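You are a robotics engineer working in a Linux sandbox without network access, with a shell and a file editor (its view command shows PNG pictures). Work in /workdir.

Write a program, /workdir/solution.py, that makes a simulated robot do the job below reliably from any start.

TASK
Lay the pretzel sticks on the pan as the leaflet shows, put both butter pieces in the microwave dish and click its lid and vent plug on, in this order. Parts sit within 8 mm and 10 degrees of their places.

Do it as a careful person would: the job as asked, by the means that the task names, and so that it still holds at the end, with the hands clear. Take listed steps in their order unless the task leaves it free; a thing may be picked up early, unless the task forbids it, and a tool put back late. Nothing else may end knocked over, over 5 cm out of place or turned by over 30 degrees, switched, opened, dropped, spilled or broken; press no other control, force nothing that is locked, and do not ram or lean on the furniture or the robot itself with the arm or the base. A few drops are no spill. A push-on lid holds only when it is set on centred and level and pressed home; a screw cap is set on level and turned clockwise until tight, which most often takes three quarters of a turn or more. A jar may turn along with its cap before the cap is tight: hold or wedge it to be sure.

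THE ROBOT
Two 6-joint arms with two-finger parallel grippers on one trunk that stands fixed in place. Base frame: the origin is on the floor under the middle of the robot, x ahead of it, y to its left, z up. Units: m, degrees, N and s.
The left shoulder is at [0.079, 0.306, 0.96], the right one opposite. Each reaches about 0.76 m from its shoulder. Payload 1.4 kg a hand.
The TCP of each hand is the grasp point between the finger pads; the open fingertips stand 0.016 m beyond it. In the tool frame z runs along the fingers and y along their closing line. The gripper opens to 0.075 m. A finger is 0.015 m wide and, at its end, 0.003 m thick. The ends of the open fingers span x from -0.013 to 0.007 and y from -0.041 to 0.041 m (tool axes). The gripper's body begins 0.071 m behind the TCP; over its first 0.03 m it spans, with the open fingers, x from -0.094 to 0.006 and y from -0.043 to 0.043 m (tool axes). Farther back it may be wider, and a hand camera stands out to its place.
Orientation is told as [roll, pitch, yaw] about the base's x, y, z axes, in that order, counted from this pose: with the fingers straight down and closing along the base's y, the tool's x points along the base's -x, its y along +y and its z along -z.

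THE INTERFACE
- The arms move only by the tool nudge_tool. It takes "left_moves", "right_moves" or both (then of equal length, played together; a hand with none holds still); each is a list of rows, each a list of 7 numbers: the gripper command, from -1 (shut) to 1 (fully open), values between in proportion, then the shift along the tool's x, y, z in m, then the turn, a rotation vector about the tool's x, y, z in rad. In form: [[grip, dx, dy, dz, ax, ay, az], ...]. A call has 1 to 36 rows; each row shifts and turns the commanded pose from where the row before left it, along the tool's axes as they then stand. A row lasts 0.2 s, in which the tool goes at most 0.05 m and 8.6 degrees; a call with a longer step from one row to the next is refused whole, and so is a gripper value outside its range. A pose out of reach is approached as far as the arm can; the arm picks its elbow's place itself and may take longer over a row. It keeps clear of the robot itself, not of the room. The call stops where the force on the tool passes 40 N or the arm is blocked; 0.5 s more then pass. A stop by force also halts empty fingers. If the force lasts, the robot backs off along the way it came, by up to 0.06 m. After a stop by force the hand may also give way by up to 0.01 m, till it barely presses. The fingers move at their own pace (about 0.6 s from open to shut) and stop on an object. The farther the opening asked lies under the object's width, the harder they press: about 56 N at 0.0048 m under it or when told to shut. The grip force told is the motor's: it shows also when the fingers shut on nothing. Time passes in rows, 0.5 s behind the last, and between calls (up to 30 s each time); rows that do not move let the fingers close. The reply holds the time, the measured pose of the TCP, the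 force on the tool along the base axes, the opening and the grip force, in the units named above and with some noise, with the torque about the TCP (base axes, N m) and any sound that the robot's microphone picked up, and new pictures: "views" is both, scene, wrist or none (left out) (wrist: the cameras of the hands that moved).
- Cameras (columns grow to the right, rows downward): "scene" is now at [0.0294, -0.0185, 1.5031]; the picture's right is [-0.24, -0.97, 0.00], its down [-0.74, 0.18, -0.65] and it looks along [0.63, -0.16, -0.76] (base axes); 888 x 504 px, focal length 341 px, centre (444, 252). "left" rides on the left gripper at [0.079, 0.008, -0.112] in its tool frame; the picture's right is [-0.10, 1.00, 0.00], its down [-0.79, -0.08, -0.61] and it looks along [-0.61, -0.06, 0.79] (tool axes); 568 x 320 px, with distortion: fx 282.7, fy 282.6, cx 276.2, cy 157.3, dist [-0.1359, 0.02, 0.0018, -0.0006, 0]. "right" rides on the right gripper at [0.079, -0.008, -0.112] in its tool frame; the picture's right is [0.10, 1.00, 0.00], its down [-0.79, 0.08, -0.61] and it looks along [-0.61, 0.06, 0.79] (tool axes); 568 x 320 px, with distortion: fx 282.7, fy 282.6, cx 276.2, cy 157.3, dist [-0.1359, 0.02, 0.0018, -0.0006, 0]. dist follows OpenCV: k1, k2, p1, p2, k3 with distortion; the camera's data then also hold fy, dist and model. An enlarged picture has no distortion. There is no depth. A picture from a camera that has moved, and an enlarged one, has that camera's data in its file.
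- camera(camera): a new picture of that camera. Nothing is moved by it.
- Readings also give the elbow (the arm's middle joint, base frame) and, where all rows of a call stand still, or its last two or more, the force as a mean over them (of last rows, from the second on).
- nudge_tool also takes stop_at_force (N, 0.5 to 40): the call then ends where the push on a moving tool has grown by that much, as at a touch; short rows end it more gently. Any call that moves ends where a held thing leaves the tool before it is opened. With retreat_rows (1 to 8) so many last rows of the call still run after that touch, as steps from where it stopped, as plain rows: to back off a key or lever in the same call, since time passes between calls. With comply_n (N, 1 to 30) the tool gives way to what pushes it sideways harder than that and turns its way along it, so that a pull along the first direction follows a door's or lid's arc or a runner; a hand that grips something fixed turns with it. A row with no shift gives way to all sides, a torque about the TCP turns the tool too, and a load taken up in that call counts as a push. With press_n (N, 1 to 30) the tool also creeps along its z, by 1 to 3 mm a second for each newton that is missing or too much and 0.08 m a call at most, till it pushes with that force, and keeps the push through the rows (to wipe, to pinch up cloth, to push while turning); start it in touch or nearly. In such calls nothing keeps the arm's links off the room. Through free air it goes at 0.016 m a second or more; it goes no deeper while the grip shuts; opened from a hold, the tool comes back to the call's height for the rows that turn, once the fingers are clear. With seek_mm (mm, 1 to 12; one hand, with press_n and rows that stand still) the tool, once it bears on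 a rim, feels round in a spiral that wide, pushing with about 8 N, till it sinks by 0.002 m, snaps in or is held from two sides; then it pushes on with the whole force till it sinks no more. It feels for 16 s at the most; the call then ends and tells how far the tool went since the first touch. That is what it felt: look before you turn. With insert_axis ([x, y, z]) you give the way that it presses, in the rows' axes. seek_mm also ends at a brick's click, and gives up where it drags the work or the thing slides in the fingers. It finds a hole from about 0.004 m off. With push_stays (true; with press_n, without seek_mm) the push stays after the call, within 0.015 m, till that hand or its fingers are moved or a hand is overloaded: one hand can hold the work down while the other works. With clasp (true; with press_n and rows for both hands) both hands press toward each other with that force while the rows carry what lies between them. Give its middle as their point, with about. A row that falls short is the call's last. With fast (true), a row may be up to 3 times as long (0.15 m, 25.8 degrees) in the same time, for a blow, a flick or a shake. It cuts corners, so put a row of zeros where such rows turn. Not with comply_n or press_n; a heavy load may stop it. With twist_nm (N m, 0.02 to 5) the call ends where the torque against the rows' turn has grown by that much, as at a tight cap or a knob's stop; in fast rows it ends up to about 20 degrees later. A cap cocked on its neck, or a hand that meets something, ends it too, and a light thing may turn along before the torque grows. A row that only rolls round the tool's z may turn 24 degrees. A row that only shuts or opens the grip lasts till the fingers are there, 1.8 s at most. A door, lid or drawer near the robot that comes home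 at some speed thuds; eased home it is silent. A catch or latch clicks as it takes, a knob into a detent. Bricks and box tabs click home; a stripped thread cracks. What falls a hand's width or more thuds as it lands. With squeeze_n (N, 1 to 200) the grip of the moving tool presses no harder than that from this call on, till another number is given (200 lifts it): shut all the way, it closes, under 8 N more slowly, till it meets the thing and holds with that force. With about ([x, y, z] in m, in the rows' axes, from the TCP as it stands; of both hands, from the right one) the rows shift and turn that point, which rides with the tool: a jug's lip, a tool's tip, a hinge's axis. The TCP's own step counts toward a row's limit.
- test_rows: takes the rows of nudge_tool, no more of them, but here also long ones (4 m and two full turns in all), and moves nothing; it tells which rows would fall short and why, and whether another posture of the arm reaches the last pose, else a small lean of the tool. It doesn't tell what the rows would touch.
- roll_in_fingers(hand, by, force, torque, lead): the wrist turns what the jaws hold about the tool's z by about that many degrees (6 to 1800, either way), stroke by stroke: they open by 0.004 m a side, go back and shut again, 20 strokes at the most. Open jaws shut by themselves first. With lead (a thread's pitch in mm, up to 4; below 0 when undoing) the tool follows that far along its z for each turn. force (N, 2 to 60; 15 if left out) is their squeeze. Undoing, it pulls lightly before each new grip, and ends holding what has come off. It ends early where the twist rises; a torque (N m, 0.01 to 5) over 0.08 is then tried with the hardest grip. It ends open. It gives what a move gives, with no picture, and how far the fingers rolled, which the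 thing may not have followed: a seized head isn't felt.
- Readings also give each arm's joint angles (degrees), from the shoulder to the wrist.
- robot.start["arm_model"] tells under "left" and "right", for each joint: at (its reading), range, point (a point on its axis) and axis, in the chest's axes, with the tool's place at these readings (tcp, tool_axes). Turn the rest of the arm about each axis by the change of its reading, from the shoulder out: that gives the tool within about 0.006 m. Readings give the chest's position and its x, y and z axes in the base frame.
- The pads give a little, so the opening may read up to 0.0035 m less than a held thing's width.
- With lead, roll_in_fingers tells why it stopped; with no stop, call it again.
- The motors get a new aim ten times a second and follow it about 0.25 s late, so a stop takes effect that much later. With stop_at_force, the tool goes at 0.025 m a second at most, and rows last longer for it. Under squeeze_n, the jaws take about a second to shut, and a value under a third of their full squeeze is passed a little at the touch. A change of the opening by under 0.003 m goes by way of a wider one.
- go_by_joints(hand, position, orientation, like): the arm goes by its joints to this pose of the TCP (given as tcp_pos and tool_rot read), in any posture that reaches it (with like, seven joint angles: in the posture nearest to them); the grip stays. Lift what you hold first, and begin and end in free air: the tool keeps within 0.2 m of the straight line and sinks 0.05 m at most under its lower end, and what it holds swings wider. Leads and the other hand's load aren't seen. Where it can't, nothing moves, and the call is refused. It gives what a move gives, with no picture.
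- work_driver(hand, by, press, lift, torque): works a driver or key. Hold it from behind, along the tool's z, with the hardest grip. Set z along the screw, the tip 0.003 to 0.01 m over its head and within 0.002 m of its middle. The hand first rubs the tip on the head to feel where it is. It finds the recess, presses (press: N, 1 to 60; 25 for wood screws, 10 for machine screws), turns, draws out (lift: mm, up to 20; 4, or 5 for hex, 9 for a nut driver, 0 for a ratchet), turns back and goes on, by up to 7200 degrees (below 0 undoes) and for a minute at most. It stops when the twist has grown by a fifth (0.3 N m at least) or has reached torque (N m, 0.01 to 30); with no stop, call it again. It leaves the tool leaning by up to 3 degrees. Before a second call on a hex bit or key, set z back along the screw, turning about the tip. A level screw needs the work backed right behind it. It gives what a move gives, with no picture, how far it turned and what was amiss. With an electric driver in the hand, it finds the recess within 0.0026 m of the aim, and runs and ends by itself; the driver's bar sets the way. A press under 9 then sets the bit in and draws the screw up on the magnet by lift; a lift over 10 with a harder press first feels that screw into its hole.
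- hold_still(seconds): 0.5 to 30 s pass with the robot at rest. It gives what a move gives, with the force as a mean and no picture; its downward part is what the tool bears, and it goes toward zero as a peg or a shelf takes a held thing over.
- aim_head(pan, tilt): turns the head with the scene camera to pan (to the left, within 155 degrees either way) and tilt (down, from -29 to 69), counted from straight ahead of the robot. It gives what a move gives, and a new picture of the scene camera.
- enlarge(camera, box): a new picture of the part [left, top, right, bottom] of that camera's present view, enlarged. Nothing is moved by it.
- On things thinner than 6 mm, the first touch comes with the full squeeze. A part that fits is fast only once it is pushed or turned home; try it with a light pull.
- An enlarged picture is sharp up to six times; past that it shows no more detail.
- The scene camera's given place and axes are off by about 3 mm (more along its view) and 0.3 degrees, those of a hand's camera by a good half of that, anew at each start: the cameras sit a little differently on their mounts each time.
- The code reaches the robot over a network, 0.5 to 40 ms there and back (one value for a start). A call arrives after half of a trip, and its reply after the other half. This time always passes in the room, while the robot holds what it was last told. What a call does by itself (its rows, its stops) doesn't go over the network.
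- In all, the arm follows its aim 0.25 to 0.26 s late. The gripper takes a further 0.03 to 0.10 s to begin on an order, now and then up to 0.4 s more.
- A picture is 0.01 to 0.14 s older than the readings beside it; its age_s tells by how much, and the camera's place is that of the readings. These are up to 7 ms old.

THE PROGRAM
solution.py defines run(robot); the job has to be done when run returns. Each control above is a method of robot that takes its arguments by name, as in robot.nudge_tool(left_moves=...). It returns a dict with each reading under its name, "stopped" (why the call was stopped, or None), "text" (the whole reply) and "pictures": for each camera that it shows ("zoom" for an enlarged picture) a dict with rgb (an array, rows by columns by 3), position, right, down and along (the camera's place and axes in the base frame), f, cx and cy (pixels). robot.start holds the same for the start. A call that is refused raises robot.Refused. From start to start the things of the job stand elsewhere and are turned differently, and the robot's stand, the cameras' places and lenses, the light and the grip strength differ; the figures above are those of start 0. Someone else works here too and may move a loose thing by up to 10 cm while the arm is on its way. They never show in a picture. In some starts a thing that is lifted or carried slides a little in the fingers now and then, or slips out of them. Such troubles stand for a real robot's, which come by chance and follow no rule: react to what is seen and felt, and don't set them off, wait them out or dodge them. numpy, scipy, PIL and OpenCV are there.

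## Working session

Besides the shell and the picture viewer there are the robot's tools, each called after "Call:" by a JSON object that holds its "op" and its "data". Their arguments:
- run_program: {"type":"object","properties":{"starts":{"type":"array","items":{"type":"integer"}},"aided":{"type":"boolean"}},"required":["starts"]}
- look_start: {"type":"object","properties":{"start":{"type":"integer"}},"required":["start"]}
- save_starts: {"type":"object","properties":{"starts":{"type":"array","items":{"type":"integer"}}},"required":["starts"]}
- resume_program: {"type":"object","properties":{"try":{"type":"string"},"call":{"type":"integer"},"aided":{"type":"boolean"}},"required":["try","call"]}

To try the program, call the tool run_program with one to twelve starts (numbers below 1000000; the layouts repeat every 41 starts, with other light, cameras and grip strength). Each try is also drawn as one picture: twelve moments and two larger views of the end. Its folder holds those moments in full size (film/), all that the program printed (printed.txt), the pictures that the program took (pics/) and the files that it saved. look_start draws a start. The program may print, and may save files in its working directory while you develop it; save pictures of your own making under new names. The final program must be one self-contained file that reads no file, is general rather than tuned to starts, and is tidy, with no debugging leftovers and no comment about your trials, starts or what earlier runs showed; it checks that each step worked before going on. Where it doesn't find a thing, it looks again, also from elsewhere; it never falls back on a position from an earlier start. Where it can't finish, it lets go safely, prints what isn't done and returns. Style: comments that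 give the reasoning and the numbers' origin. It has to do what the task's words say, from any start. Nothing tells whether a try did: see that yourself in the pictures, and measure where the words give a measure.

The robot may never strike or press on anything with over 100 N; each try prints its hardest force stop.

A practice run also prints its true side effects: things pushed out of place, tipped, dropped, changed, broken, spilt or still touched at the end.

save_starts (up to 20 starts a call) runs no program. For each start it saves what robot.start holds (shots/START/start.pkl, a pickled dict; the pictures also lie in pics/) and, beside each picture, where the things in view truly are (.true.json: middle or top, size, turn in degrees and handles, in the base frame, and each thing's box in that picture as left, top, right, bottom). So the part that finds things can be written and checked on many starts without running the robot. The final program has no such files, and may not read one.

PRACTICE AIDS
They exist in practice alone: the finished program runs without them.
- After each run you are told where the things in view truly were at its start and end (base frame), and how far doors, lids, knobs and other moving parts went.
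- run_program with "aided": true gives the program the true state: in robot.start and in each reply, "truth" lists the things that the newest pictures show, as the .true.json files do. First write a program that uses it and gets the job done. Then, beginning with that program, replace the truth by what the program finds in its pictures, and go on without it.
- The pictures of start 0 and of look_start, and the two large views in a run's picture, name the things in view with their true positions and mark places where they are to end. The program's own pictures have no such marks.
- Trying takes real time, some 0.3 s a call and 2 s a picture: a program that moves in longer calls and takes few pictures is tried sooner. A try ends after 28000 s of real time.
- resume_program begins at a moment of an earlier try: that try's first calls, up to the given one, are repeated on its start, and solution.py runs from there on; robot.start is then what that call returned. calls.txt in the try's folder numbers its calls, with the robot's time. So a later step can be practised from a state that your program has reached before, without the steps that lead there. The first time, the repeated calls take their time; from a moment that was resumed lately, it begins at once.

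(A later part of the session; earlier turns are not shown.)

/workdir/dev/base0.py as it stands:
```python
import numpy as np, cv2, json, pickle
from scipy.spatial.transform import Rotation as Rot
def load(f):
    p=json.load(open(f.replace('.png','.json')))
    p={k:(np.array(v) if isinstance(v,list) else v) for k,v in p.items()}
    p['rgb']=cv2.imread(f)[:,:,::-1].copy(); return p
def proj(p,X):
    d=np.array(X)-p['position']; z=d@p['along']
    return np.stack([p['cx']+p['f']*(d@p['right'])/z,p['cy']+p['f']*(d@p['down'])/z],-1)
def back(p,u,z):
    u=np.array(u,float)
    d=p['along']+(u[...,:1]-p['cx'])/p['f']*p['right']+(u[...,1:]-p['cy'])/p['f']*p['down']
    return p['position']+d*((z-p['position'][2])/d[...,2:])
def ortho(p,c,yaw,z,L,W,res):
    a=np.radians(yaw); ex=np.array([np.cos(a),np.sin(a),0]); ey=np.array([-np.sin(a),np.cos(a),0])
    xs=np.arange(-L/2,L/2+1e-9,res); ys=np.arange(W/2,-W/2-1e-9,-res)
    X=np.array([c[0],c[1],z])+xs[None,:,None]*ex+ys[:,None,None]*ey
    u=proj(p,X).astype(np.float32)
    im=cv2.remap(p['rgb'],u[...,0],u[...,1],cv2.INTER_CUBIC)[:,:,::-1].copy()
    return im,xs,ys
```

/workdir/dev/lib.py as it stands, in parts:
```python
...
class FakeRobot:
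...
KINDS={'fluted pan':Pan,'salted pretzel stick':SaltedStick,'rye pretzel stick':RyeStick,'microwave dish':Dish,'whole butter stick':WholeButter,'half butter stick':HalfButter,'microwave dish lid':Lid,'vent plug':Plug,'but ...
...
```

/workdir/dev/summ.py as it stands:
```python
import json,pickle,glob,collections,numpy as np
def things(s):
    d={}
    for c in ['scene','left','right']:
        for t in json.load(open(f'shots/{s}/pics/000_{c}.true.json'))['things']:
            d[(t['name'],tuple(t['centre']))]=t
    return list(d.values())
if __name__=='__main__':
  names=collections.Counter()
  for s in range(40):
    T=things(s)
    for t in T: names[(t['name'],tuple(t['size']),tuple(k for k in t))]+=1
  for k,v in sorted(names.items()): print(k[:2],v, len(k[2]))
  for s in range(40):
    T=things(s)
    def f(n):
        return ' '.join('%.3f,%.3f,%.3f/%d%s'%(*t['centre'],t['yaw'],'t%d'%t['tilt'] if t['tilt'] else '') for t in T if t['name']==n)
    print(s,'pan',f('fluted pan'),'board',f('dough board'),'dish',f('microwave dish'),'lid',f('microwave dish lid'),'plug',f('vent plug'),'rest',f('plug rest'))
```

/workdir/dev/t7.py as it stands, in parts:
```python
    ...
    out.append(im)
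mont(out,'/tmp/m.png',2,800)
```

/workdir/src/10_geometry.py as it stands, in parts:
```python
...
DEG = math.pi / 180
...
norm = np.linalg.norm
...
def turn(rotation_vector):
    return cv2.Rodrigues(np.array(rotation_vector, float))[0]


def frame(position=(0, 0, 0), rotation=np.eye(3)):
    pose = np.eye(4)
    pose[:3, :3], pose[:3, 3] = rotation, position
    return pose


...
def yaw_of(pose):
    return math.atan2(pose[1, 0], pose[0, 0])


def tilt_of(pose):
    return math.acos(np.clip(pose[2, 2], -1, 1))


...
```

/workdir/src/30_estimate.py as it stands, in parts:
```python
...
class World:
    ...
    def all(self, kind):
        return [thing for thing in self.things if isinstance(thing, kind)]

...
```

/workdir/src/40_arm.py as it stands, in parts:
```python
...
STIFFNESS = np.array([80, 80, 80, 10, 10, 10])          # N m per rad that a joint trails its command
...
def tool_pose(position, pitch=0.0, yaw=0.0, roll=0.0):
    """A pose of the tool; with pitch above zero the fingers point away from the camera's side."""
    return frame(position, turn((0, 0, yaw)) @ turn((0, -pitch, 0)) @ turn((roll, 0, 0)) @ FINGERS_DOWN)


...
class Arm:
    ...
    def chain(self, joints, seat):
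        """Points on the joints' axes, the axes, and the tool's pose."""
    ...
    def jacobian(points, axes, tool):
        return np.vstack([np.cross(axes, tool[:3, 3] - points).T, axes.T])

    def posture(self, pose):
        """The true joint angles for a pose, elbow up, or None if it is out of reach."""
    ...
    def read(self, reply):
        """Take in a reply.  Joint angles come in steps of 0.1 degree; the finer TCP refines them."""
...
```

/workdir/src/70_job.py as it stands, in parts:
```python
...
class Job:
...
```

```bash
cd /workdir; for r in 46 66 48; do echo "== $r"; awk '/^TAKE.* lid/{p=1} p' runs/027_start$r/log.txt | grep -v "berth\|^   [lr] " | cut -c1-200 | head -24; done
```

```text
== 46
TAKE 276 lid (0.550 -0.364 0.735 y87 t1) right cost 0.5 grasp (-0.000 -0.004 0.019 p15 y90 r0) to dish (0.000 0.000 0.049 y0 t0) t=1706
   look 278 d [-0.1 -0.5 -0.1 -0.1  0.  -0.1] | Pan 30/0.90/0.88/0.7, Dish 66/0.98/0.97/1.3, WB 33/0.90/0.90/0.7, HB 31/0.79/0.75/1.0, SS 23/0.80/0.80/3.1, Lid 137/0.78/0.76/0.5 
   look 280 d [-0.1 -0.5  0.3 -0.1  0.   0. ] | Lid 149/0.90/0.86/0.8, xDish 47/0.13/0.13/6.5 
   grip 285 (0.0, 2) {'squeeze_n': 40} gap 30.8 35.3
   look 287 d [-0.3  0.2 -0.4  0.   0.1 -0. ] | Dish 33/0.94/0.93/1.1, Lid 140/0.83/0.83/0.4 | held [ 2.7  0.1  2.4 22.8  0.3 87.3]
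LEAVE 287 lid dish (0.000 0.000 0.049 y0 t0) pivot 0
SETBACK the dish is not where it was expected
   look 289 d [-0.3 -0.2  0.1 -0.   0.  -0. ] | Pan 91/0.56/0.21/0.9, xDish 69/0.50/0.36/2.0, ~WB 76/0.85/0.76/3.2, ~HB 57/0.45/0.33/3.8, SS 44/0.36/0.36/1.5, SS 32/0.78/0.78/1.3, RS 24/0.64/0.64/1.2,
SURVEY 293 15 dish (0.434 -0.357 0.725 y-86 t0) s0.09; half butter stick (0.430 -0.414 0.768 y93 t35) s0.18
LEAVE 293 lid None (0.318 0.109 0.735 y90 t0) pivot 0
   look 295 d [-0.8  1.2  0.1  0.2  0.1  0.2] | Pan 64/0.88/0.84/2.5, DB 78/0.74/0.66/1.0, SS 23/0.70/0.70/0.9, SS 39/0.66/0.66/2.5, SS 35/0.58/0.58/1.4, RS 38/0.62/0.62/0.1, RS 55/0.62/0.62/0.5, Lid 
   look 297 d [ 0.4  0.6  0.1  0.1 -0.   0. ] | Pan 52/0.88/0.84/1.2, DB 48/0.66/0.47/2.4, SS 28/0.40/0.40/1.3, SS 26/0.69/0.69/2.6, RS 25/0.63/0.63/3.4, RS 23/0.53/0.53/2.3, Lid 140/0.79/0.74/0.1 | h
   grip 303 (0.037,) {} gap 36.9 0.1
   look 305 d [ 0.2 -0.1 -0.2 -0.  -0.   0. ] | Pan 73/0.89/0.86/0.5, Lid 151/0.88/0.81/2.3, DB 85/0.79/0.70/1.8, SS 22/0.67/0.67/0.6, SS 43/0.47/0.47/2.3, SS 37/0.62/0.62/5.1, SS 26/0.68/0.68/1.8, RS
   left at [ 0.7  1.7 -1.9]
SURVEY 310 15 dish (0.434 -0.357 0.725 y-86 t0) s0.11; half butter stick (0.428 -0.412 0.769 y84 t35) s0.14
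TAKE 310 half butter stick (0.428 -0.412 0.769 y84 t35) right cost 5.9 grasp (-0.020 0.000 0.015 p15 y0 r0) to dish (0.066 0.000 0.020 y0 t0) t=1917
SOUND half butter stick (0.428 -0.412 0.769 y84 t35) -> (0.440 -0.422 0.745 y94 t3)
   look 312 d [-0.2 -1.1  0.5 -0.1  0.1 -0. ] | Dish 66/0.88/0.83/0.3, BB 43/0.85/0.83/4.7, HB 81/0.66/0.60/6.9 
SETBACK from near, the grip planned for the half butter stick looks poor
SURVEY 316 15 dish (0.434 -0.357 0.725 y-86 t0) s0.11; half butter stick (0.429 -0.413 0.767 y82 t35) s0.18
TAKE 316 half butter stick (0.429 -0.413 0.767 y82 t35) right cost 6.8 grasp (-0.020 0.000 0.015 p20 y0 r0) to dish (0.066 0.000 0.020 y0 t0) t=1971
SOUND half butter stick (0.429 -0.413 0.767 y82 t35) -> (0.440 -0.425 0.747 y93 t3)
   look 318 d [-0.2 -0.7  0.4 -0.1  0.1  0. ] | Dish 72/0.89/0.84/0.3, BB 48/0.88/0.87/3.7, HB 81/0.68/0.60/0.5 
== 66
TAKE 318 lid (0.519 -0.363 0.735 y89 t1) right cost 1.3 grasp (0.003 -0.004 0.019 p20 y120 r0) to dish (0.000 0.000 0.049 y0 t0) t=2056
   look 320 d [ 0.3 -0.2  0.1 -0.  -0.  -0.1] | Pan 70/0.77/0.64/1.1, ~Dish 54/0.96/0.96/4.7, WB 45/0.68/0.63/1.1, SS 58/0.83/0.83/1.3, SS 24/0.79/0.79/4.1, RS 25/0.46/0.46/1.3, RS 21/0.56/0.56/0.9, L
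   look 322 d [-0.1  0.1  0.   0.1  0.  -0.1] | Pan 68/0.89/0.81/1.4, Lid 117/0.87/0.83/0.4, Dish 26/0.85/0.83/0.8, WB 30/0.70/0.64/2.2, SS 42/0.88/0.88/0.9 
   grip 325 (0.0, 2) {'squeeze_n': 40} gap 31.0 32.6
   look 327 d [-0.  -0.1 -0.3 -0.1  0.  -0. ] | Pan 67/0.86/0.82/0.7, Dish 27/0.86/0.84/0.3, WB 31/0.70/0.66/2.4, SS 41/0.87/0.87/0.6, Lid 119/0.83/0.80/0.4 | held [ -1.    0.2   6.4  60.4 -12.1 104.8
LEAVE 327 lid dish (0.000 0.000 0.049 y0 t0) pivot -0
   look 329 d [-0.4  0.7  0.   0.1  0.1 -0.1] | Pan 115/0.70/0.37/0.4, Dish 49/0.93/0.93/3.8, WB 71/0.77/0.67/0.9, SS 29/0.62/0.62/4.2, SS 42/0.78/0.78/3.7, SS 42/0.81/0.81/1.0, RS 41/0.25/0.25/1.9, R
   look 331 d [ 0.1 -0.2  0.2 -0.  -0.  -0. ] | Pan 81/0.62/0.30/0.4, Dish 57/0.91/0.91/0.4, BB 27/0.90/0.86/2.8, ~WB 31/0.63/0.53/5.3, SS 43/0.82/0.82/2.4, SS 41/0.80/0.80/1.9, SS 32/0.82/0.82/0.7, R
   look 341 d [-0.4 -0.4 -0.3 -0.1  0.1 -0.1] | Pan 86/0.64/0.30/0.8, Dish 56/0.92/0.92/0.7, BB 26/0.91/0.87/2.0, WB 33/0.82/0.59/0.5, SS 45/0.81/0.81/2.2, SS 41/0.81/0.81/1.9, SS 34/0.80/0.80/0.4, RS
   look 352 d [-0.1 -0.1  0.1  0.   0.  -0. ] | Pan 83/0.63/0.31/0.3, Dish 55/0.92/0.92/0.6, BB 27/0.90/0.86/1.7, WB 35/0.79/0.48/0.7, SS 45/0.81/0.81/2.2, SS 41/0.81/0.81/1.7, SS 32/0.81/0.81/0.3, RS
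   look 361 d [-0.2  0.2 -0.2 -0.   0.1  0. ] | Pan 74/0.61/0.31/0.3, Dish 57/0.91/0.91/0.4, BB 26/0.92/0.88/1.1, WB 32/0.81/0.47/3.5, SS 43/0.81/0.81/1.7, SS 37/0.81/0.81/1.6, SS 31/0.84/0.84/0.4, RS
   look 374 d [ 0.1  0.1  0.1  0.  -0.   0. ] | Pan 75/0.61/0.32/0.3, Dish 56/0.91/0.91/0.1, BB 26/0.90/0.86/1.1, WB 32/0.85/0.56/2.0, SS 43/0.72/0.72/2.1, SS 41/0.80/0.80/1.1, SS 31/0.82/0.82/0.6, RS
SETBACK the lid doesn't go home
SURVEY 391 15 
SETBACK no way is found to put a half butter stick in its place
SURVEY 394 15 salted stick (0.420 0.064 0.741 y0 t0) s0.27
SETBACK no way is found to put a half butter stick in its place
SURVEY 397 15 
SETBACK no way is found to put a half butter stick in its place
SURVEY 400 15 
SETBACK no way is found to put a half butter stick in its place
SURVEY 403 15 
SETBACK no way is found to put a half butter stick in its place
SURVEY 406 15 
== 48
TAKE 328 lid (0.654 -0.299 0.735 y91 t1) right cost 1.0 grasp (-0.000 -0.006 0.019 p30 y90 r0) to dish (0.000 0.000 0.049 y0 t0) t=1601
   look 330 d [-0.2 -1.   0.  -0.   0.  -0.2] | Pan 50/0.54/0.30/1.1, Dish 78/0.99/0.98/1.1, WB 48/0.87/0.84/0.6, HB 22/0.88/0.86/1.1, SS 41/0.57/0.57/4.1, Lid 147/0.56/0.49/1.4 
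   look 332 d [-1.   0.  -0.3  0.1  0.2 -0. ] | ~Pan 33/0.65/0.44/5.4, Lid 152/0.59/0.52/1.8, Dish 47/0.95/0.95/0.1, SS 21/0.60/0.60/0.9 
   grip 335 (0.0, 2) {'squeeze_n': 40} gap 31.1 36.0
   look 337 d [-0.2 -0.2 -0.6 -0.   0.  -0. ] | ~Pan 30/0.63/0.42/5.1, Dish 47/0.95/0.95/0.2, SS 21/0.57/0.57/0.7, Lid 145/0.75/0.74/2.8 | held [ 2.6  0.1  4.7 34.1 11.9 84.9]
LEAVE 337 lid dish (0.000 0.000 0.049 y0 t0) pivot 0
SETBACK the dish is not where it was expected
   look 339 d [-0.6  0.1 -0.3  0.1  0.1 -0. ] | Pan 54/0.47/0.45/0.8, xDish 77/0.49/0.32/5.1, WB 81/0.72/0.61/0.9, HB 47/0.73/0.71/0.9, SS 24/0.79/0.79/1.5, ~SS 45/0.43/0.43/5.3, Lid 146/0.63/0.59/0.8
SURVEY 343 15 dish (0.556 -0.294 0.725 y-92 t0) s0.09; half butter stick (0.553 -0.347 0.745 y91 t0) s0.18
LEAVE 343 lid None (0.405 0.153 0.735 y90 t0) pivot 0
   look 345 d [ 0.6  0.3  0.5  0.1 -0.1 -0. ] | Pan 39/0.82/0.81/1.0, DB 106/0.80/0.76/2.0, SS 45/0.75/0.75/1.3, SS 62/0.61/0.61/3.4, SS 21/0.73/0.73/1.6, RS 36/0.78/0.78/0.2, RS 49/0.73/0.73/0.3, RS 
   look 347 d [ 0.5  0.   0.1  0.1  0.  -0.1] | Pan 49/0.80/0.74/0.6, DB 116/0.77/0.75/3.6, SS 46/0.63/0.63/1.6, SS 62/0.49/0.49/1.3, RS 23/0.67/0.67/2.9, RS 40/0.72/0.72/4.1, ~RS 53/0.54/0.54/2.2, Li
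   grip 351 (0.037,) {} gap 37.1 0.0
   look 353 d [ 0.4  0.2  0.4  0.  -0.  -0.1] | Pan 95/0.82/0.81/0.5, Lid 147/0.76/0.74/3.4, DB 127/0.83/0.78/1.4, SS 49/0.71/0.71/2.3, SS 68/0.56/0.56/3.8, SS 22/0.59/0.59/2.9, RS 25/0.57/0.57/1.7, R
   left at [-0.4 -0.7 -1.9]
SURVEY 358 15 half butter stick (0.554 -0.365 0.745 y90 t1) s0.46
TAKE 358 lid (0.405 0.152 0.733 y-89 t1) right cost 0.9 grasp (0.003 -0.005 0.019 p25 y120 r0) to dish (0.000 0.000 0.049 y0 t0) t=1818
   look 360 d [ 0.9 -0.3  0.1 -0.  -0.2 -0.1] | Pan 80/0.88/0.76/1.3, DB 48/0.92/0.85/1.9, SS 24/0.59/0.59/1.5, SS 76/0.41/0.41/1.4, RS 61/0.77/0.77/0.7, RS 76/0.66/0.66/1.9, Lid 137/0.80/0.77/0.6 
   look 362 d [ 0.1  0.3  0.5  0.  -0.1  0.1] | ~Pan 72/0.51/0.42/10.5, Lid 119/0.78/0.76/1.6, DB 27/0.94/0.93/0.5, SS 76/0.41/0.41/1.3, SS 76/0.33/0.33/1.2, RS 76/0.77/0.77/0.8, RS 28/0.44/0.44/2.1 
   grip 367 (0.0, 2) {'squeeze_n': 40} gap 31.1 36.6
   look 369 d [-0.3  0.1 -0.1  0.   0.1  0. ] | Pan 66/0.49/0.37/1.2, DB 24/0.94/0.89/0.7, SS 69/0.50/0.50/2.3, SS 76/0.35/0.35/1.7, RS 76/0.76/0.76/1.2, RS 33/0.51/0.51/0.7, Lid 120/0.67/0.64/0.8 | h
LEAVE 369 lid dish (0.000 0.000 0.049 y0 t0) pivot -1
   look 371 d [-0.6  0.5  0.4  0.1  0.1 -0.1] | Pan 82/0.62/0.27/3.6, Dish 46/0.94/0.91/2.5, ~WB 66/0.66/0.56/4.2, SS 22/0.71/0.71/4.4, SS 38/0.54/0.54/3.1, SS 44/0.75/0.75/4.3, RS 38/0.54/0.54/3.8, R
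   look 373 d [-0.3 -0.6 -0.3 -0.   0.1 -0. ] | Pan 85/0.62/0.17/4.2, Dish 53/0.93/0.69/0.6, ~WB 37/0.55/0.40/6.3, SS 43/0.73/0.73/2.8, SS 26/0.62/0.62/1.3, SS 41/0.77/0.77/2.9, RS 36/0.43/0.43/2.4, R
```

```bash
cd /workdir && cat dev/mont.py | head -20; cat > dev/m.py <<'E'
"""m.py cols width run:n ...  -> /tmp/m.png"""
import sys,cv2,numpy as np,os
cols,w=int(sys.argv[1]),int(sys.argv[2]); ims=[]
for a in sys.argv[3:]:
    r,n=a.split(':'); r,s=r.split('_')
    for k in n.split(','):
        f=[f for f in (f'runs/{int(r):03d}_start{s}/{p}{int(k):03d}.jpg' for p in 'vs') if os.path.exists(f)][0]
        im=cv2.imread(f); im=cv2.resize(im,(w,int(im.shape[0]*w/im.shape[1])),interpolation=cv2.INTER_AREA); cv2.putText(im,f'{s}:{k}',(3,15),0,.5,(0,255,0),1); ims.append(im)
h=max(i.shape[0] for i in ims); ims=[np.pad(i,((0,h-i.shape[0]),(0,0),(0,0))) for i in ims]
while len(ims)%cols: ims.append(ims[0]*0)
cv2.imwrite('/tmp/m.png',np.vstack([np.hstack(ims[i:i+cols]) for i in range(0,len(ims),cols)]))
E
python3 dev/m.py 2 750 27_46:289 27_48:339 27_66:329,352; awk '/^TAKE 276/{p=1} p' runs/027_start46/log.txt | grep "^   [lr] " | head -7 | cut -c1-130;  awk '/^TAKE 328/{p=1} p' runs/027_start48/log.txt | grep "^   [lr] " | head -6 | cut -c1-130
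```

```text
import cv2,numpy as np,sys
def mont(files,out,cols=2,w=888):
    ims=[]
    for f in files:
        im=cv2.imread(f) if isinstance(f,str) else f
        im=cv2.resize(im,(w,int(round(im.shape[0]*w/im.shape[1]))),interpolation=cv2.INTER_AREA if w<im.shape[1] else cv2.INTER_CUBIC)
        if isinstance(f,str): cv2.putText(im,f.replace('runs/','').replace('pics/','')[-34:],(4,14),0,0.45,(0,255,0),1)
        ims.append(im)
    h=max(i.shape[0] for i in ims)
    ims=[np.pad(i,((0,h-i.shape[0]),(0,0),(0,0))) for i in ims]
    while len(ims)%cols: ims.append(ims[0]*0)
    cv2.imwrite(out,np.vstack([np.hstack(ims[i:i+cols]) for i in range(0,len(ims),cols)]))
if __name__=='__main__':
    mont(sys.argv[4:],sys.argv[1],int(sys.argv[2]),int(sys.argv[3]))
   r 277 n12 (0.506 -0.361 0.780 p14 y-3 r-0) miss [ 1.6 -2.4  0.  -0.  -0.4 -0.1] F [-3.8 -0.4  0.6] gap 74.9 
   r 279 n3 (0.546 -0.363 0.780 p14 y-3 r-0) miss [ 1.8 -1.3  0.3  0.  -0.4  0.1] F [-9.1 -0.3  1.1] gap 52.8 
   r 281 n1 (0.546 -0.363 0.777 p14 y-3 r-0) miss [ 1.  -1.3  0.1 -0.1 -0.2  0.2] F [ 1.  -0.7  1.2] gap 49.8 
   r 282 n1 (0.546 -0.363 0.777 p14 y-3 r-0) miss [-3.3 -0.4 -3.   0.   0.5  0.2] F [ 1.8 -0.5 -0.6] gap 49.8 
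   r 283 n2 (0.546 -0.363 0.777 p14 y-3 r-0) miss [-0.9 -0.3  1.   0.1  0.3 -0. ] F [ 0.1 -0.3  0.4] gap 49.8 
   r 284 n5 (0.546 -0.364 0.754 p14 y-3 r-0) miss [ 0.8 -0.5  1.5  0.  -0.2  0.1] F [-0.1 -0.7  1.8] gap 49.8 
   r 286 n3 (0.546 -0.363 0.780 p14 y-3 r-0) miss [-1.8  0.3 -5.1  0.1  0.4 -0. ] F [ 0.4 -0.2 -2.3] gap 30.8 
   r 329 n16 (0.608 -0.299 0.799 p29 y1 r-0) miss [-1.7 -2.  -3.3 -0.2  0.4 -0.2] F [-6.3  0.1  1.2] gap 74.5 
   r 331 n4 (0.648 -0.298 0.780 p29 y1 r-0) miss [-0.1 -0.4 -1.7 -0.  -0.1  0. ] F [-4.1  0.5  0.8] gap 49.7 
   r 333 n5 (0.648 -0.299 0.754 p29 y1 r-0) miss [-3.4 -0.5 -0.9 -0.   0.7  0.1] F [-4.3 -0.8  2.8] gap 49.7 
   r 334 n1 (0.648 -0.299 0.754 p29 y1 r-0) miss [ 0.1 -0.5 -0.6 -0.   0.2  0.1] F [-5.9 -0.2  1.4] gap 49.7 
   r 336 n3 (0.648 -0.299 0.780 p29 y1 r-0) miss [-3.6  0.2 -6.6  0.   0.6  0. ] F [-2.1 -0.9 -2.1] gap 31.1 
   r 338 n6 (0.549 -0.300 0.837 p30 y1 r-0) miss [ 1.9  1.2  1.  -0.1 -0.2  0.1] F [ 6.1 -0.5 -1.9] gap 31.1 
```

View /tmp/m.png

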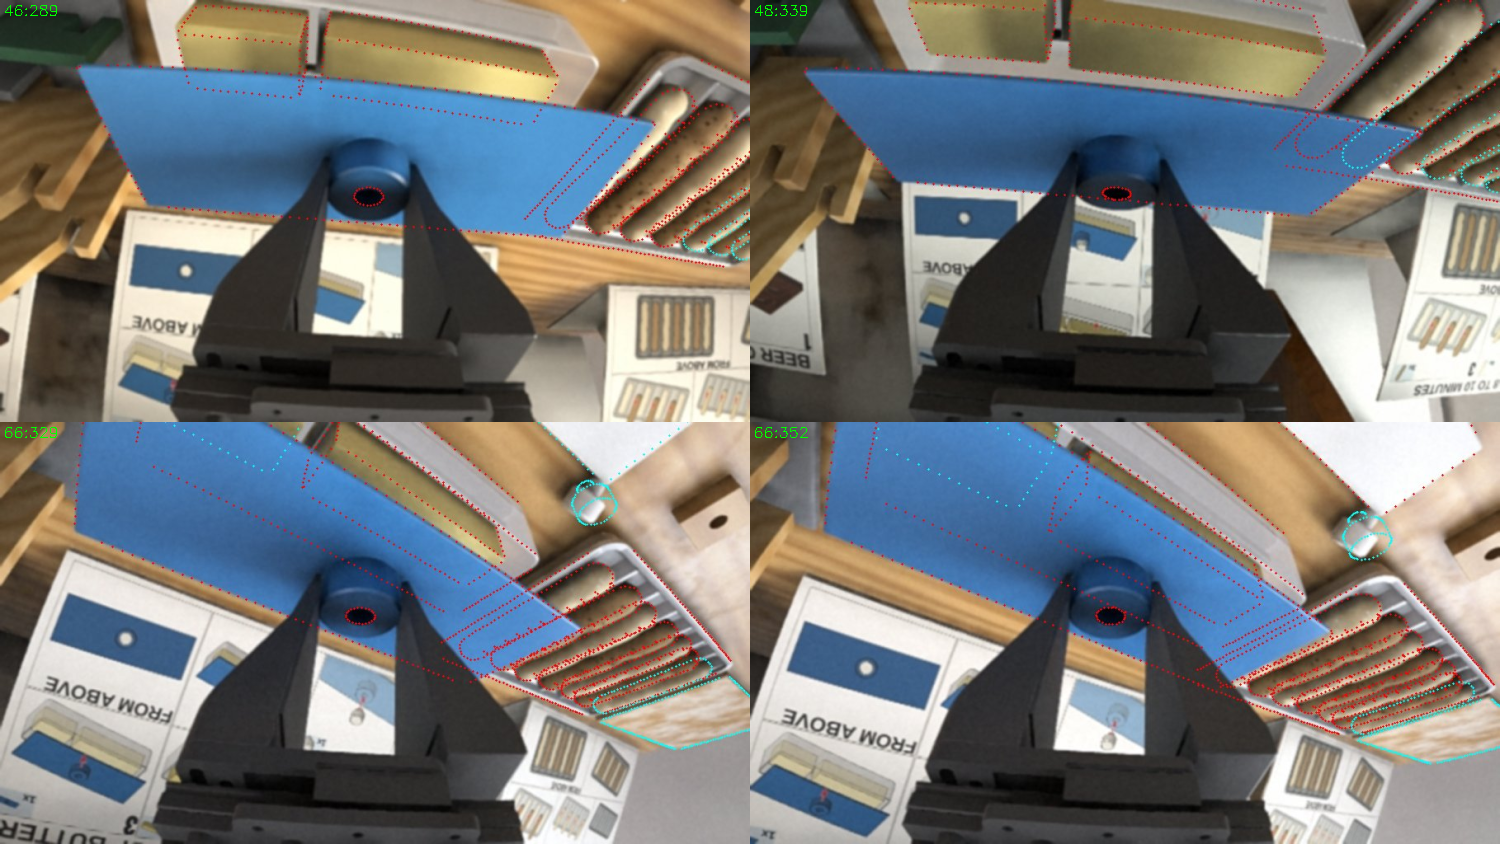

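```bash
cd /workdir && cat dev/lg.sh; echo == 66; dev/lg.sh 027_start66 330 351 125 | grep -v look; echo == 55;  awk '/^LEAVE.* vent/{p=1} p' runs/027_start55/log.txt | grep -v "look\|berth" | cut -c1-130 | head -24
```

```text
#!/bin/bash
# lg.sh run from to [width] : log lines between call numbers
python3 - "$@" <<'P'
import sys,re
run,a,b=sys.argv[1],int(sys.argv[2]),int(sys.argv[3]); w=int(sys.argv[4]) if len(sys.argv)>4 else 190; n=0
for l in open(f'/workdir/runs/{run}/log.txt'):
    m=re.match(r'\s*(?:[lr]|look|grip|TAKE|LEAVE|SHOVE|SURVEY|!!) (\d+)',l)
    if m: n=int(m.group(1))
    if a<=n<=b and not re.search(r"None \[.stops so far: \d+.\]",l):
        l=re.sub(r' +',' ',l.strip()).replace('[ ','[').replace(' ]',']'); l=re.sub(r'(?<![\d])0\.(?=\d)','.',l); print(l[:w])
P
== 66
r 330 n4 (.386 -.366 .808 p20 y28 r-0) miss [-2. -.2 -.2 .1 .4 -.1] F [-.1 1.6 .8] gap 31.0
berth c.1 lean 0 lift .0 swing -0
r 332 n1 (.387 -.366 .805 p20 y28 r-0) miss [-1.4 -.7 -.2 0. .4 -.2] F [.2 -.4 .8] gap 31.0
r 333 n1 (.387 -.366 .805 p20 y28 r-0) miss [-1.6 -0. -1. -0. .3 -0.] F [-1.5 .2 -1.3] gap 31.0
r 334 n1 (.387 -.366 .805 p20 y28 r-0) miss [3.3 -1.1 1.8 -.1 -.4 -0.] F [-1.5 .5 -1.7] gap 31.0
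r 335 n1 (.387 -.366 .805 p20 y28 r-0) miss [-.3 -.4 -.6 -.1 -.1 -0.] F [-.1 -.3 -.6] gap 31.0
r 336 n4 (.387 -.366 .792 p20 y28 r-0) miss [2.6 -1.2 5.4 -.3 -.7 -0.] F [-1.3 .9 4.7] gap 31.0 {'push': 0}
r 337 n1 (.387 -.366 .792 p20 y28 r-0) miss [2.4 -1.4 4.4 -.4 -.7 .1] F [-2.1 -.5 9.4] gap 31.0 {'push': np.float64(4.8000000
r 338 n1 (.387 -.366 .792 p20 y28 r-0) miss [1.5 -1.5 3.2 -.5 -.5 .1] F [-4.3 1.4 13.9] gap 31.0 {'push': np.float64(12.0)}
r 339 n1 (.387 -.366 .792 p20 y28 r-0) miss [3.5 -1.8 5.7 -.5 -.9 -0.] F [-3.3 -.6 3.7] gap 31.0 {'push': 0}
r 340 n2 (.387 -.366 .810 p20 y28 r-0) miss [-.3 -.1 -.4 -0. -0. -0.] F [.5 -.3 -2.8] gap 31.0
berth c.1 lean 0 lift .0 swing -0
r 342 n2 (.387 -.368 .805 p20 y28 r-0) miss [.1 .9 .5 .1 -0. -0.] F [-.8 .9 1.1] gap 31.0
r 343 n4 (.387 -.368 .792 p20 y28 r-0) miss [5.3 -2.3 5. -.4 -1.3 -.1] F [-.8 1.6 5.2] gap 31.0 {'push': 0}
r 344 n1 (.387 -.368 .792 p20 y28 r-0) miss [4.7 -2.5 4.2 -.5 -1.2 -.1] F [.1 .2 7.5] gap 31.0 {'push': np.float64(4.80000000
r 345 n1 (.387 -.368 .792 p20 y28 r-0) miss [3.8 -2.7 2.6 -.7 -1. -.1] F [.5 -.8 14.] gap 31.0 {'push': np.float64(12.0)}
r 346 n1 (.387 -.368 .792 p20 y28 r-0) miss [1.7 -3.1 .3 -1.2 -.4 .1] F [.2 -1. 19.5] gap 31.0 {'push': np.float64(20.4)}
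r 347 n1 (.387 -.368 .792 p20 y28 r-0) miss [-.9 -2.9 -1.2 -1.2 .1 .1] F [-.1 -.9 22.5] gap 31.0 {'push': np.float64(26.40000
r 348 n1 (.387 -.368 .792 p20 y28 r-0) miss [-3.4 -3.2 -5.1 -1.1 .8 .1] F [.2 0. 25.5] gap 31.0 {'push': np.float64(33.599999
r 349 n1 (.387 -.368 .792 p20 y28 r-0) miss [-4.1 -3.4 -6.2 -1.2 1. 0.] F [.6 -.8 26.5] gap 31.0 {'push': np.float64(37.08399
r 350 n1 (.387 -.368 .792 p20 y28 r-0) miss [4. -1.6 4.7 -.9 -.7 .2] F [-2.6 -.4 -2.7] gap 31.0 {'push': 0}
r 351 n2 (.387 -.368 .810 p20 y28 r-0) miss [.2 .3 .1 -.4 .1 .3] F [.1 -.6 -2.1] gap 31.0
== 55
LEAVE 478 vent plug closed dish (0.000 0.000 0.023 y0 t0) pivot -2
   r 480 n36 (0.446 -0.283 0.848 p40 y-88 r-0) miss [-2.2 -1.4 -2.1 -0.4  0.3  0.4] F [-3.9 -0.1  0.5] gap 21.1 
   r 482 n3 (0.445 -0.292 0.846 p42 y-88 r-1) miss [-0.8  0.9 -1.7 -0.1  0.4 -0.1] F [-3.1  0.2  0. ] gap 21.1 
   r 483 n3 (0.445 -0.292 0.817 p42 y-88 r-1) miss [-2.2 -1.9 -1.3  0.   0.4 -0.2] F [-0.8  0.2  0.9] gap 21.1 
   r 485 n2 (0.445 -0.288 0.815 p42 y-88 r-1) miss [-2.  -4.3 -0.5 -0.2  0.3 -0.5] F [-2.6 -1.4  0.2] gap 21.1 
   r 486 n2 (0.445 -0.288 0.815 p42 y-88 r-1) miss [ 2.3  0.8  1.  -0.  -0.5  0.2] F [-0.7 -0.8  0.2] gap 21.1 
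   r 487 n1 (0.445 -0.288 0.815 p42 y-88 r-1) miss [-2.2  0.3 -0.  -0.   0.2 -0.4] F [0.6 0.2 0.6] gap 21.1 
   r 488 n1 (0.445 -0.288 0.815 p42 y-88 r-1) miss [ 0.5  0.9  0.7  0.1 -0.1 -0.1] F [-2.3 -1.4 -0.3] gap 21.1 
   r 489 n4 (0.445 -0.288 0.802 p42 y-88 r-1) miss [ 1.  -0.4 10.3 -0.9 -0.4  0.4] F [-0.8  1.1  6.1] gap 21.1 {'push': 0}
   r 490 n1 (0.445 -0.288 0.802 p42 y-88 r-1) miss [ 1.3 -0.6 10.1 -1.1 -0.4  0.8] F [1.6 2.2 8.3] gap 21.1 {'push': np.float64(1.
   r 491 n1 (0.445 -0.288 0.802 p42 y-88 r-1) miss [ 0.9 -0.7  9.8 -1.2 -0.4  0.8] F [-2.4  0.6  8.2] gap 20.8 {'push': np.float64
   r 492 n1 (0.445 -0.288 0.802 p42 y-88 r-1) miss [ 1.4 -1.1 10.4 -1.4 -0.5  0.9] F [-0.7  1.2  7.3] gap 20.8 {'push': 0}
   r 493 n1 (0.445 -0.288 0.820 p42 y-88 r-1) miss [-2.2  0.9  0.6 -0.4  0.1  0.4] F [ 0.6  0.7 -1.6] gap 20.8 
   r 495 n2 (0.445 -0.289 0.816 p42 y-87 r-2) miss [ 1.2  1.7  1.9  0.2 -0.5  0.2] F [-2.9 -0.8  0.5] gap 20.8 
   r 496 n1 (0.445 -0.289 0.816 p42 y-87 r-2) miss [ 0.  -0.7 -0.3  0.   0.1  0. ] F [-3.6 -1.3  1.8] gap 20.8 
   r 497 n4 (0.445 -0.289 0.803 p42 y-87 r-2) miss [-0.3 -2.  10.2 -0.6  0.1  0.2] F [0.4 0.8 7.8] gap 20.8 {'push': 0}
   r 498 n1 (0.445 -0.289 0.803 p42 y-87 r-2) miss [-0.3 -1.5  9.9 -1.   0.   0.5] F [-0.8 -1.3  7.4] gap 20.8 {'push': np.float64
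   r 499 n1 (0.445 -0.289 0.803 p42 y-87 r-2) miss [-0.3 -1.7  9.4 -1.1 -0.1  0.5] F [-0.2  1.8 10.6] gap 20.8 {'push': np.float64
   r 500 n1 (0.445 -0.289 0.803 p42 y-87 r-2) miss [-0.2 -2.5 10.1 -1.4  0.   0.7] F [-2.8 -0.1  7.6] gap 20.8 {'push': 0}
   r 501 n1 (0.445 -0.289 0.821 p42 y-87 r-2) miss [-0.   1.1 -1.7 -0.2  0.4  0.1] F [ 1.4  0.5 -2.2] gap 20.8 
   r 503 n1 (0.446 -0.287 0.816 p42 y-87 r-2) miss [-1.7 -0.6 -1.2 -0.   0.2  0.3] F [0.6 0.8 1. ] gap 20.8 
   r 504 n1 (0.446 -0.287 0.816 p42 y-87 r-2) miss [-1.1 -0.4 -2.  -0.1  0.5  0.1] F [-2.7 -1.6  1.9] gap 20.8 
   r 505 n1 (0.446 -0.287 0.816 p42 y-87 r-2) miss [ 1.6  0.3  1.   0.1 -0.4  0.1] F [ 2.8  0.3 -1.3] gap 20.8 
   r 506 n1 (0.446 -0.287 0.816 p42 y-87 r-2) miss [ 1.6  0.2 -1.8  0.1 -0.3  0.1] F [-3.2 -2.1  0.2] gap 20.8 
```

```bash
cd /workdir && cat > dev/cmd.py <<'E'
exec(open('/workdir/dev/lib.py').read())
def track(run):
    R,V=pickle.load(open(f'{run}/rec.pkl','rb')); C={}
    tp=lambda pos,rot:tool_pose(pos,-rot[1]*DEG,rot[2]*DEG,rot[0]*DEG)
    for n,name,k,rep in R:
        if name=='go_by_joints': C[k['hand']]=tp(k['position'],k['orientation'])
        if name=='nudge_tool':
            h='left' if 'left_moves' in k else 'right'
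            if h not in C: continue
            for row in k[h+'_moves']: C[h]=C[h]@frame(row[1:4],turn(row[4:]))
            yield n,h,k,rep,C[h],tp(rep[h+'_tcp_pos'],rep[h+'_tool_rot'])
            if rep['stopped']: del C[h]
if __name__=='__main__': pass
E
python3 dev/jt.py runs/027_start{44,50,73,12,47} 2>&1 | tail -3
```

```text
1147
```

View /tmp/jt.png

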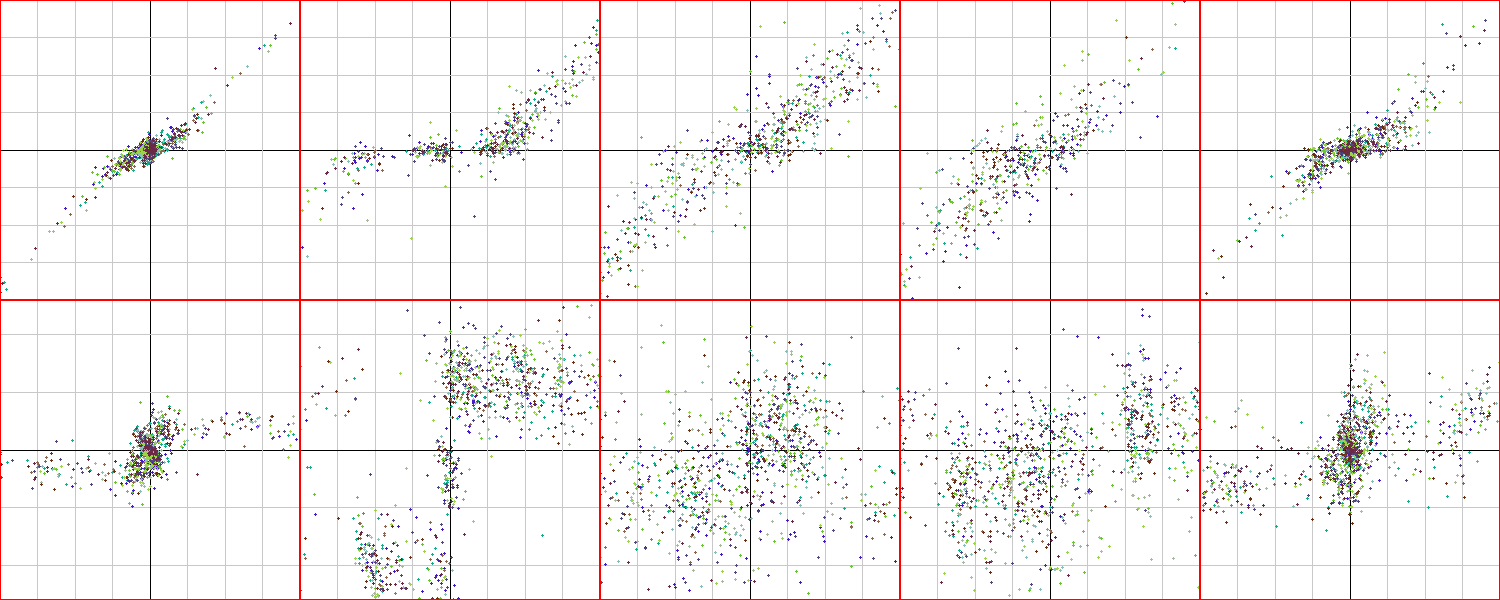

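```bash
cd /workdir && python3 - <<'E'
import numpy as np
np.set_printoptions(precision=2,suppress=True,linewidth=200)
D=np.load('/tmp/jt.npy'); c0,q0,c,q=(np.degrees(D[:,i]) for i in range(4)); g=D[:,5,0]
mv=q-q0; tr=c-q
res=np.full(tr.shape,np.nan)
for j in range(6):
    for k in np.unique(g):
        for s in (-1,1):
            m=(g==k)&(s*mv[:,j]>0.3)
            if m.sum()>3: res[m,j]=tr[m,j]-tr[m,j].mean()
print('std',np.nanstd(res,0))
for i in range(6): print([round(float(np.corrcoef(*res[np.isfinite(res[:,[i,j]]).all(1)][:,[i,j]].T)[0,1]),2) for j in range(6)])
# dependence on previous residual, own angle periodogram
for j in range(6):
    m=np.isfinite(res[1:,j])&np.isfinite(res[:-1,j])&(abs(mv[1:,j])<3); 
    P=[];fs=np.arange(1,1500)
    tot=np.zeros(len(fs))
    for k in np.unique(g):
        mm=(g==k)&np.isfinite(res[:,j]); r=res[mm,j]
        if len(r)>10: tot+=np.abs(np.exp(1j*np.outer(fs,np.radians(q[mm,j])))@r)**2/(r@r)
    o=np.argsort(-tot)[:4]
    print(j,'lag1 corr',round(np.corrcoef(res[1:,j][m],res[:-1,j][m])[0,1],2),m.sum(),'peaks',fs[o],tot[o],'median',np.median(tot).round(1))
E
```

```text
std [0.11 0.45 0.44 0.37 0.22 0.2 ]
[1.0, -0.05, -0.0, 0.08, 0.34, 0.3]
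[-0.05, 1.0, -0.46, 0.34, -0.08, 0.07]
[-0.0, -0.46, 1.0, -0.72, 0.04, -0.01]
[0.08, 0.34, -0.72, 1.0, -0.12, -0.1]
[0.34, -0.08, 0.04, -0.12, 1.0, 0.4]
[0.3, 0.07, -0.01, -0.1, 0.4, 1.0]
0 lag1 corr -0.01 70 peaks [ 198  315 1092  412] [24.16 22.6  22.18 21.76] median 9.9
1 lag1 corr 0.24 237 peaks [ 3  2  4 38] [74.09 61.19 51.41 41.85] median 11.0
2 lag1 corr 0.25 368 peaks [18 19 20 21] [36.01 35.93 35.02 34.19] median 10.2
3 lag1 corr 0.04 282 peaks [   4    5    6 1341] [23.39 23.13 20.88 20.59] median 9.8
4 lag1 corr 0.19 105 peaks [10  9 11  8] [28.05 27.85 27.15 26.62] median 10.2
5 lag1 corr 0.09 106 peaks [221 223 220 202] [24.97 22.82 22.17 21.46] median 10.2
```

```bash
cd /workdir && cat > /tmp/a.py <<'E'
exec(open('/workdir/dev/cmd.py').read().split("if __name__")[0])
st=pickle.load(open('shots/0/start.pkl','rb')); job=Job(FakeRobot([st])); A={a.name:a for a in job.arms}
D=[]
for run in sys.argv[1:]:
    prev={}
    for n,h,k,rep,C,P in track(run):
        a=A[h]; c,q=a.posture(C),a.posture(P)
        if c is None or q is None: prev.pop(h,None); continue
        tau=a.jacobian(*a.chain(q,a.seat)).T@np.r_[rep[h+'_contact_force'],rep[h+'_wrist_torque']]
        if h in prev: D.append((c-q,-tau/STIFFNESS,q-prev[h][1],c-prev[h][0],np.full(6,len(k[h+'_moves'])*DEG),q))
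        prev[h]=c,q
D=np.array(D)/DEG
for j in range(6):
    m=abs(D[:,0,j])<2; x,y=D[m,0,j],D[m,1,j]; p=np.polyfit(x,y,1); print(j,p,'resid',np.std(y-np.polyval(p,x)).round(2),'corr',np.corrcoef(x,y)[0,1].round(2))
z=np.abs(D[:,3]).max(1)<1e-6
print('still calls',z.sum(),'median |move|',np.median(abs(D[z,2]),0))
m=(D[:,4,0]==2)&~z
for d in D[m][40:62]: print('dc',d[3,1:4].round(2),'dq',d[2,1:4].round(2),'trail',d[0,1:4].round(2),'tau',d[1,1:4].round(2))
E
python3 /tmp/a.py runs/027_start{44,50,73,12,47}
```

```text
0 [0.395 0.007] resid 0.19 corr 0.33
1 [ 0.31  -0.163] resid 0.42 corr 0.47
2 [ 0.514 -0.177] resid 0.53 corr 0.43
3 [-0.414 -1.548] resid 3.43 corr -0.06
4 [-0.234  0.04 ] resid 0.63 corr -0.1
5 [0.69  0.034] resid 0.48 corr 0.32
still calls 126 median |move| [0.034 0.073 0.137 0.178 0.065 0.046]
dc [ 0.59  0.21 -0.95] dq [ 0.78  0.12 -0.99] trail [ 0.51  0.23 -0.48] tau [0.36 0.32 0.38]
dc [-1.55 -0.25 -0.06] dq [-0.19  0.09 -0.36] trail [-0.85 -0.11 -0.19] tau [-0.05  0.53  3.48]
dc [1.12 0.22 0.43] dq [ 0.29 -0.26  0.19] trail [ 1.84  0.58 -0.33] tau [ 1.34  0.53 -2.43]
dc [1.61 1.51 0.55] dq [0.2  0.   0.02] trail [3.25 2.08 0.21] tau [ 2.91  1.36 -2.5 ]
dc [1.12 1.2  0.58] dq [ 0.09  0.33 -0.56] trail [4.28 2.96 1.35] tau [4.38 2.95 1.66]
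dc [ 0.13  0.59 -0.72] dq [ 0.14  0.77 -0.81] trail [ 0.46  0.55 -0.65] tau [0.21 0.28 0.73]
dc [ 0.03 -0.96  0.41] dq [ 0.03 -0.21 -0.09] trail [ 0.46 -0.2  -0.15] tau [-0.01 -0.25 -1.61]
dc [-0.49  0.92 -0.01] dq [-0.    0.1   0.03] trail [-0.02  0.61 -0.19] tau [0.33 0.8  3.89]
dc [ 0.   -0.85  0.4 ] dq [ 0.06 -0.1   0.1 ] trail [ 0.8  -0.35 -0.26] tau [ 0.53  0.08 -1.73]
dc [ 0.51  0.53 -1.18] dq [ 0.43 -0.04 -0.81] trail [ 0.65  0.13 -0.11] tau [0.31 0.25 0.51]
dc [0.09 0.01 0.83] dq [0.38 0.06 0.4 ] trail [0.36 0.08 0.32] tau [ 0.25 -0.08 -1.03]
dc [ 0.23 -1.12  1.2 ] dq [ 0.92 -0.88  0.89] trail [ 0.54  0.01 -0.07] tau [-0.05 -0.56 -3.19]
dc [-0.43  0.51 -0.87] dq [-0.    0.97 -1.27] trail [-0.19  0.2  -0.47] tau [-0.21 -0.18 -0.4 ]
dc [ 0.42  1.15 -0.57] dq [ 0.51  0.47 -0.78] trail [ 0.62 -0.01  0.1 ] tau [ 0.41  0.1  -0.14]
dc [ 0.33 -0.73  0.41] dq [-0.05  0.17 -0.11] trail [ 0.98 -1.61  0.43] tau [-0.31 -0.33 -1.89]
dc [ 0.16 -0.14  0.07] dq [ 0.76 -1.6   1.28] trail [ 0.38 -0.15 -0.77] tau [ 0.29 -0.01 -1.44]
dc [-1.64  0.61 -0.54] dq [-0.45  1.7  -1.24] trail [-0.82 -1.24 -0.07] tau [-0.59 -0.7  -4.14]
dc [ 0.36  1.25 -0.63] dq [ 0.12  0.98 -0.99] trail [ 0.85 -0.03  0.03] tau [0.41 0.22 0.25]
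dc [ 0.12 -1.06  0.21] dq [ 0.11 -0.37  0.13] trail [ 0.85 -0.72  0.11] tau [-0.37 -1.13 -5.51]
dc [-1.   -0.89 -0.25] dq [-0.09 -0.27 -0.43] trail [-0.08 -0.45 -0.29] tau [-0.02  0.11  0.5 ]
dc [-0.13  0.53 -0.35] dq [-0.12  0.57 -0.3 ] trail [-1.42  1.37 -1.22] tau [-0.09  0.51  6.12]
dc [0.07 0.02 0.95] dq [ 0.43 -0.6   0.88] trail [ 0.49 -0.4  -0.21] tau [-0.73 -1.06 -7.14]
```

```bash
cd /workdir && cat > dev/rel.py <<'E'
"""rel.py Kind run... : error of the estimated pose of the held part relative to its anchor, at each look (dish axes)"""
exec(open('/workdir/dev/lib.py').read())
kind=sys.argv[1]; name=[k for k,v in KINDS.items() if v.__name__==kind][0]
an,ak={'Plug':('microwave dish lid','ClosedDish'),'SaltedStick':('fluted pan','Pan'),'RyeStick':('fluted pan','Pan')}.get(kind,('microwave dish','Dish'))
for run in sys.argv[2:]:
    R,V=pickle.load(open(f'{run}/rec.pkl','rb')); R={r[0]:r for r in R}; out=[]; T={}
    for v in V:
        now={t['name']:t for t in R[v['n']][3].get('truth',[])}; T.update(now)
        p=[t[1] for t in v['things'] if t[0]==kind and t[2]]; a=[t[1] for t in v['things'] if t[0]==ak]
        if p and a and name in now and an in T and norm((p[0]-a[0])[:2,3])<(.1 if 'Butter' in kind else .02):
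            e=(p[0]-a[0])[:3,3]-(np.array(T[name]['centre'])-T[an]['centre']); y=((yaw_of(p[0])-yaw_of(a[0]))/DEG-(T[name]['yaw']-T[an]['yaw'])+45)%90-45
            out.append('%d:[%.1f %.1f %.1f y%.1f t%.0f/%.0f]%s'%(v['n'],*(e@a[0][:3,:3])*1e3,y*(kind!='Plug'),tilt_of(p[0])/DEG,T[name]['tilt'],'' if an in now else '?'))
    print(run[5:],*out[:9])
E
python3 dev/rel.py Lid runs/027_start{66,55,73,12,58,47,48,50,44}; python3 dev/rel.py Plug runs/027_start{55,73,12,58,47,50,44}; python3 - <<'E'
import pickle
R,V=pickle.load(open('/workdir/runs/027_start66/rec.pkl','rb'))
print([t for t in R[351][3]['truth'] if 'dish' in t['name']])
E
```

```text
027_start66 329:[2.6 -0.6 20.6 y-0.9 t1/1] 331:[3.4 -1.0 21.0 y-1.1 t0/1] 341:[3.5 -0.8 21.4 y-1.1 t0/1] 352:[3.3 -1.0 21.6 y-0.8 t2/4] 361:[3.4 -0.2 21.0 y-1.0 t0/1] 374:[2.0 -1.2 20.4 y-1.0 t0/2]
027_start55 452:[-0.9 0.1 20.1 y-0.4 t0/1] 454:[-0.7 -0.8 19.9 y-0.1 t0/0]
027_start73 311:[0.1 -0.2 20.1 y-0.3 t2/1] 313:[-0.5 0.2 20.4 y-0.1 t0/1]
027_start12 341:[-0.9 -0.6 20.0 y0.0 t1/1] 343:[-1.5 -0.2 19.7 y-0.1 t0/0] 364:[0.2 0.4 19.3 y-0.1 t1/0] 366:[0.3 0.4 20.0 y0.4 t1/0] 368:[-0.6 -0.0 19.2 y0.0 t0/1]
027_start58 433:[-0.6 0.2 19.9 y-0.4 t0/1] 435:[0.4 0.3 18.8 y-0.7 t0/1]
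027_start47 405:[0.5 0.2 19.7 y-0.1 t0/0] 407:[0.4 0.1 20.0 y0.0 t0/1] 428:[0.4 -0.6 19.1 y-0.3 t1/0] 430:[0.6 0.3 19.5 y0.0 t0/0] 432:[0.4 -0.3 19.3 y0.0 t0/0]
027_start48 371:[1.1 -1.4 21.1 y-0.5 t0/1] 373:[2.6 -1.2 21.4 y-1.2 t0/1] 381:[2.5 -1.1 21.6 y-0.9 t0/1]
027_start50 294:[-0.9 -0.0 19.8 y0.2 t1/1] 297:[-0.7 -0.6 20.5 y0.2 t1/0]
027_start44 318:[-0.5 0.2 19.6 y-0.8 t0/1] 320:[-0.6 -0.3 20.6 y-0.8 t0/0]
027_start55 481:[-9.2 0.4 12.1 y0.0 t2/2] 484:[-7.2 0.3 10.9 y0.0 t1/3] 494:[-5.9 -0.2 10.4 y0.0 t1/3] 502:[-5.8 0.2 10.1 y0.0 t1/2] 512:[-5.3 0.7 10.4 y0.0 t1/2] 518:[-3.4 0.4 9.9 y0.0 t0/2] 556:[-0.6 -0.0 8.9 y0.0 t2/3] 559:[0.2 -0.0 8.5 y0.0 t1/2] 564:[0.3 0.9 8.7 y0.0 t1/2]
027_start73 338:[1.3 -0.9 10.7 y-0.0 t0/1] 341:[2.2 0.6 5.0 y-0.0 t20/1] 348:[1.9 -1.0 8.2 y-0.0 t24/20]
027_start12 398:[-0.3 0.4 9.2 y-0.0 t0/1] 400:[0.8 0.8 8.2 y-0.0 t1/1] 415:[0.7 1.5 7.6 y-0.0 t1/1] 423:[1.0 1.8 7.4 y-0.0 t0/2]
027_start58 465:[-0.9 -0.3 9.7 y0.0 t1/1] 467:[-0.1 -0.5 9.2 y0.0 t0/1]
027_start47 460:[-0.7 -0.1 9.4 y-0.0 t1/2] 462:[-0.7 0.4 8.7 y-0.0 t1/2]
027_start50 322:[-0.9 0.2 9.5 y-0.0 t1/0] 324:[-0.2 -0.1 8.5 y-0.0 t1/1]
027_start44 345:[-1.0 -0.4 11.0 y-0.0 t1/1] 347:[-0.2 -0.6 9.3 y-0.0 t0/1]
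[{'name': 'microwave dish', 'centre': [0.39, -0.362, 0.748], 'size': [0.206, 0.072, 0.046], 'yaw': -93.0, 'tilt': 0, 'foot_top_z': [0.725, 0.771]}, {'name': 'microwave dish lid', 'centre': [0.391, -0.36, 0.794], 'size': [0.212, 0.078, 0.025], 'yaw': -92.0, 'tilt': 4, 'foot_top_z': [0.778, 0.811]}]
```

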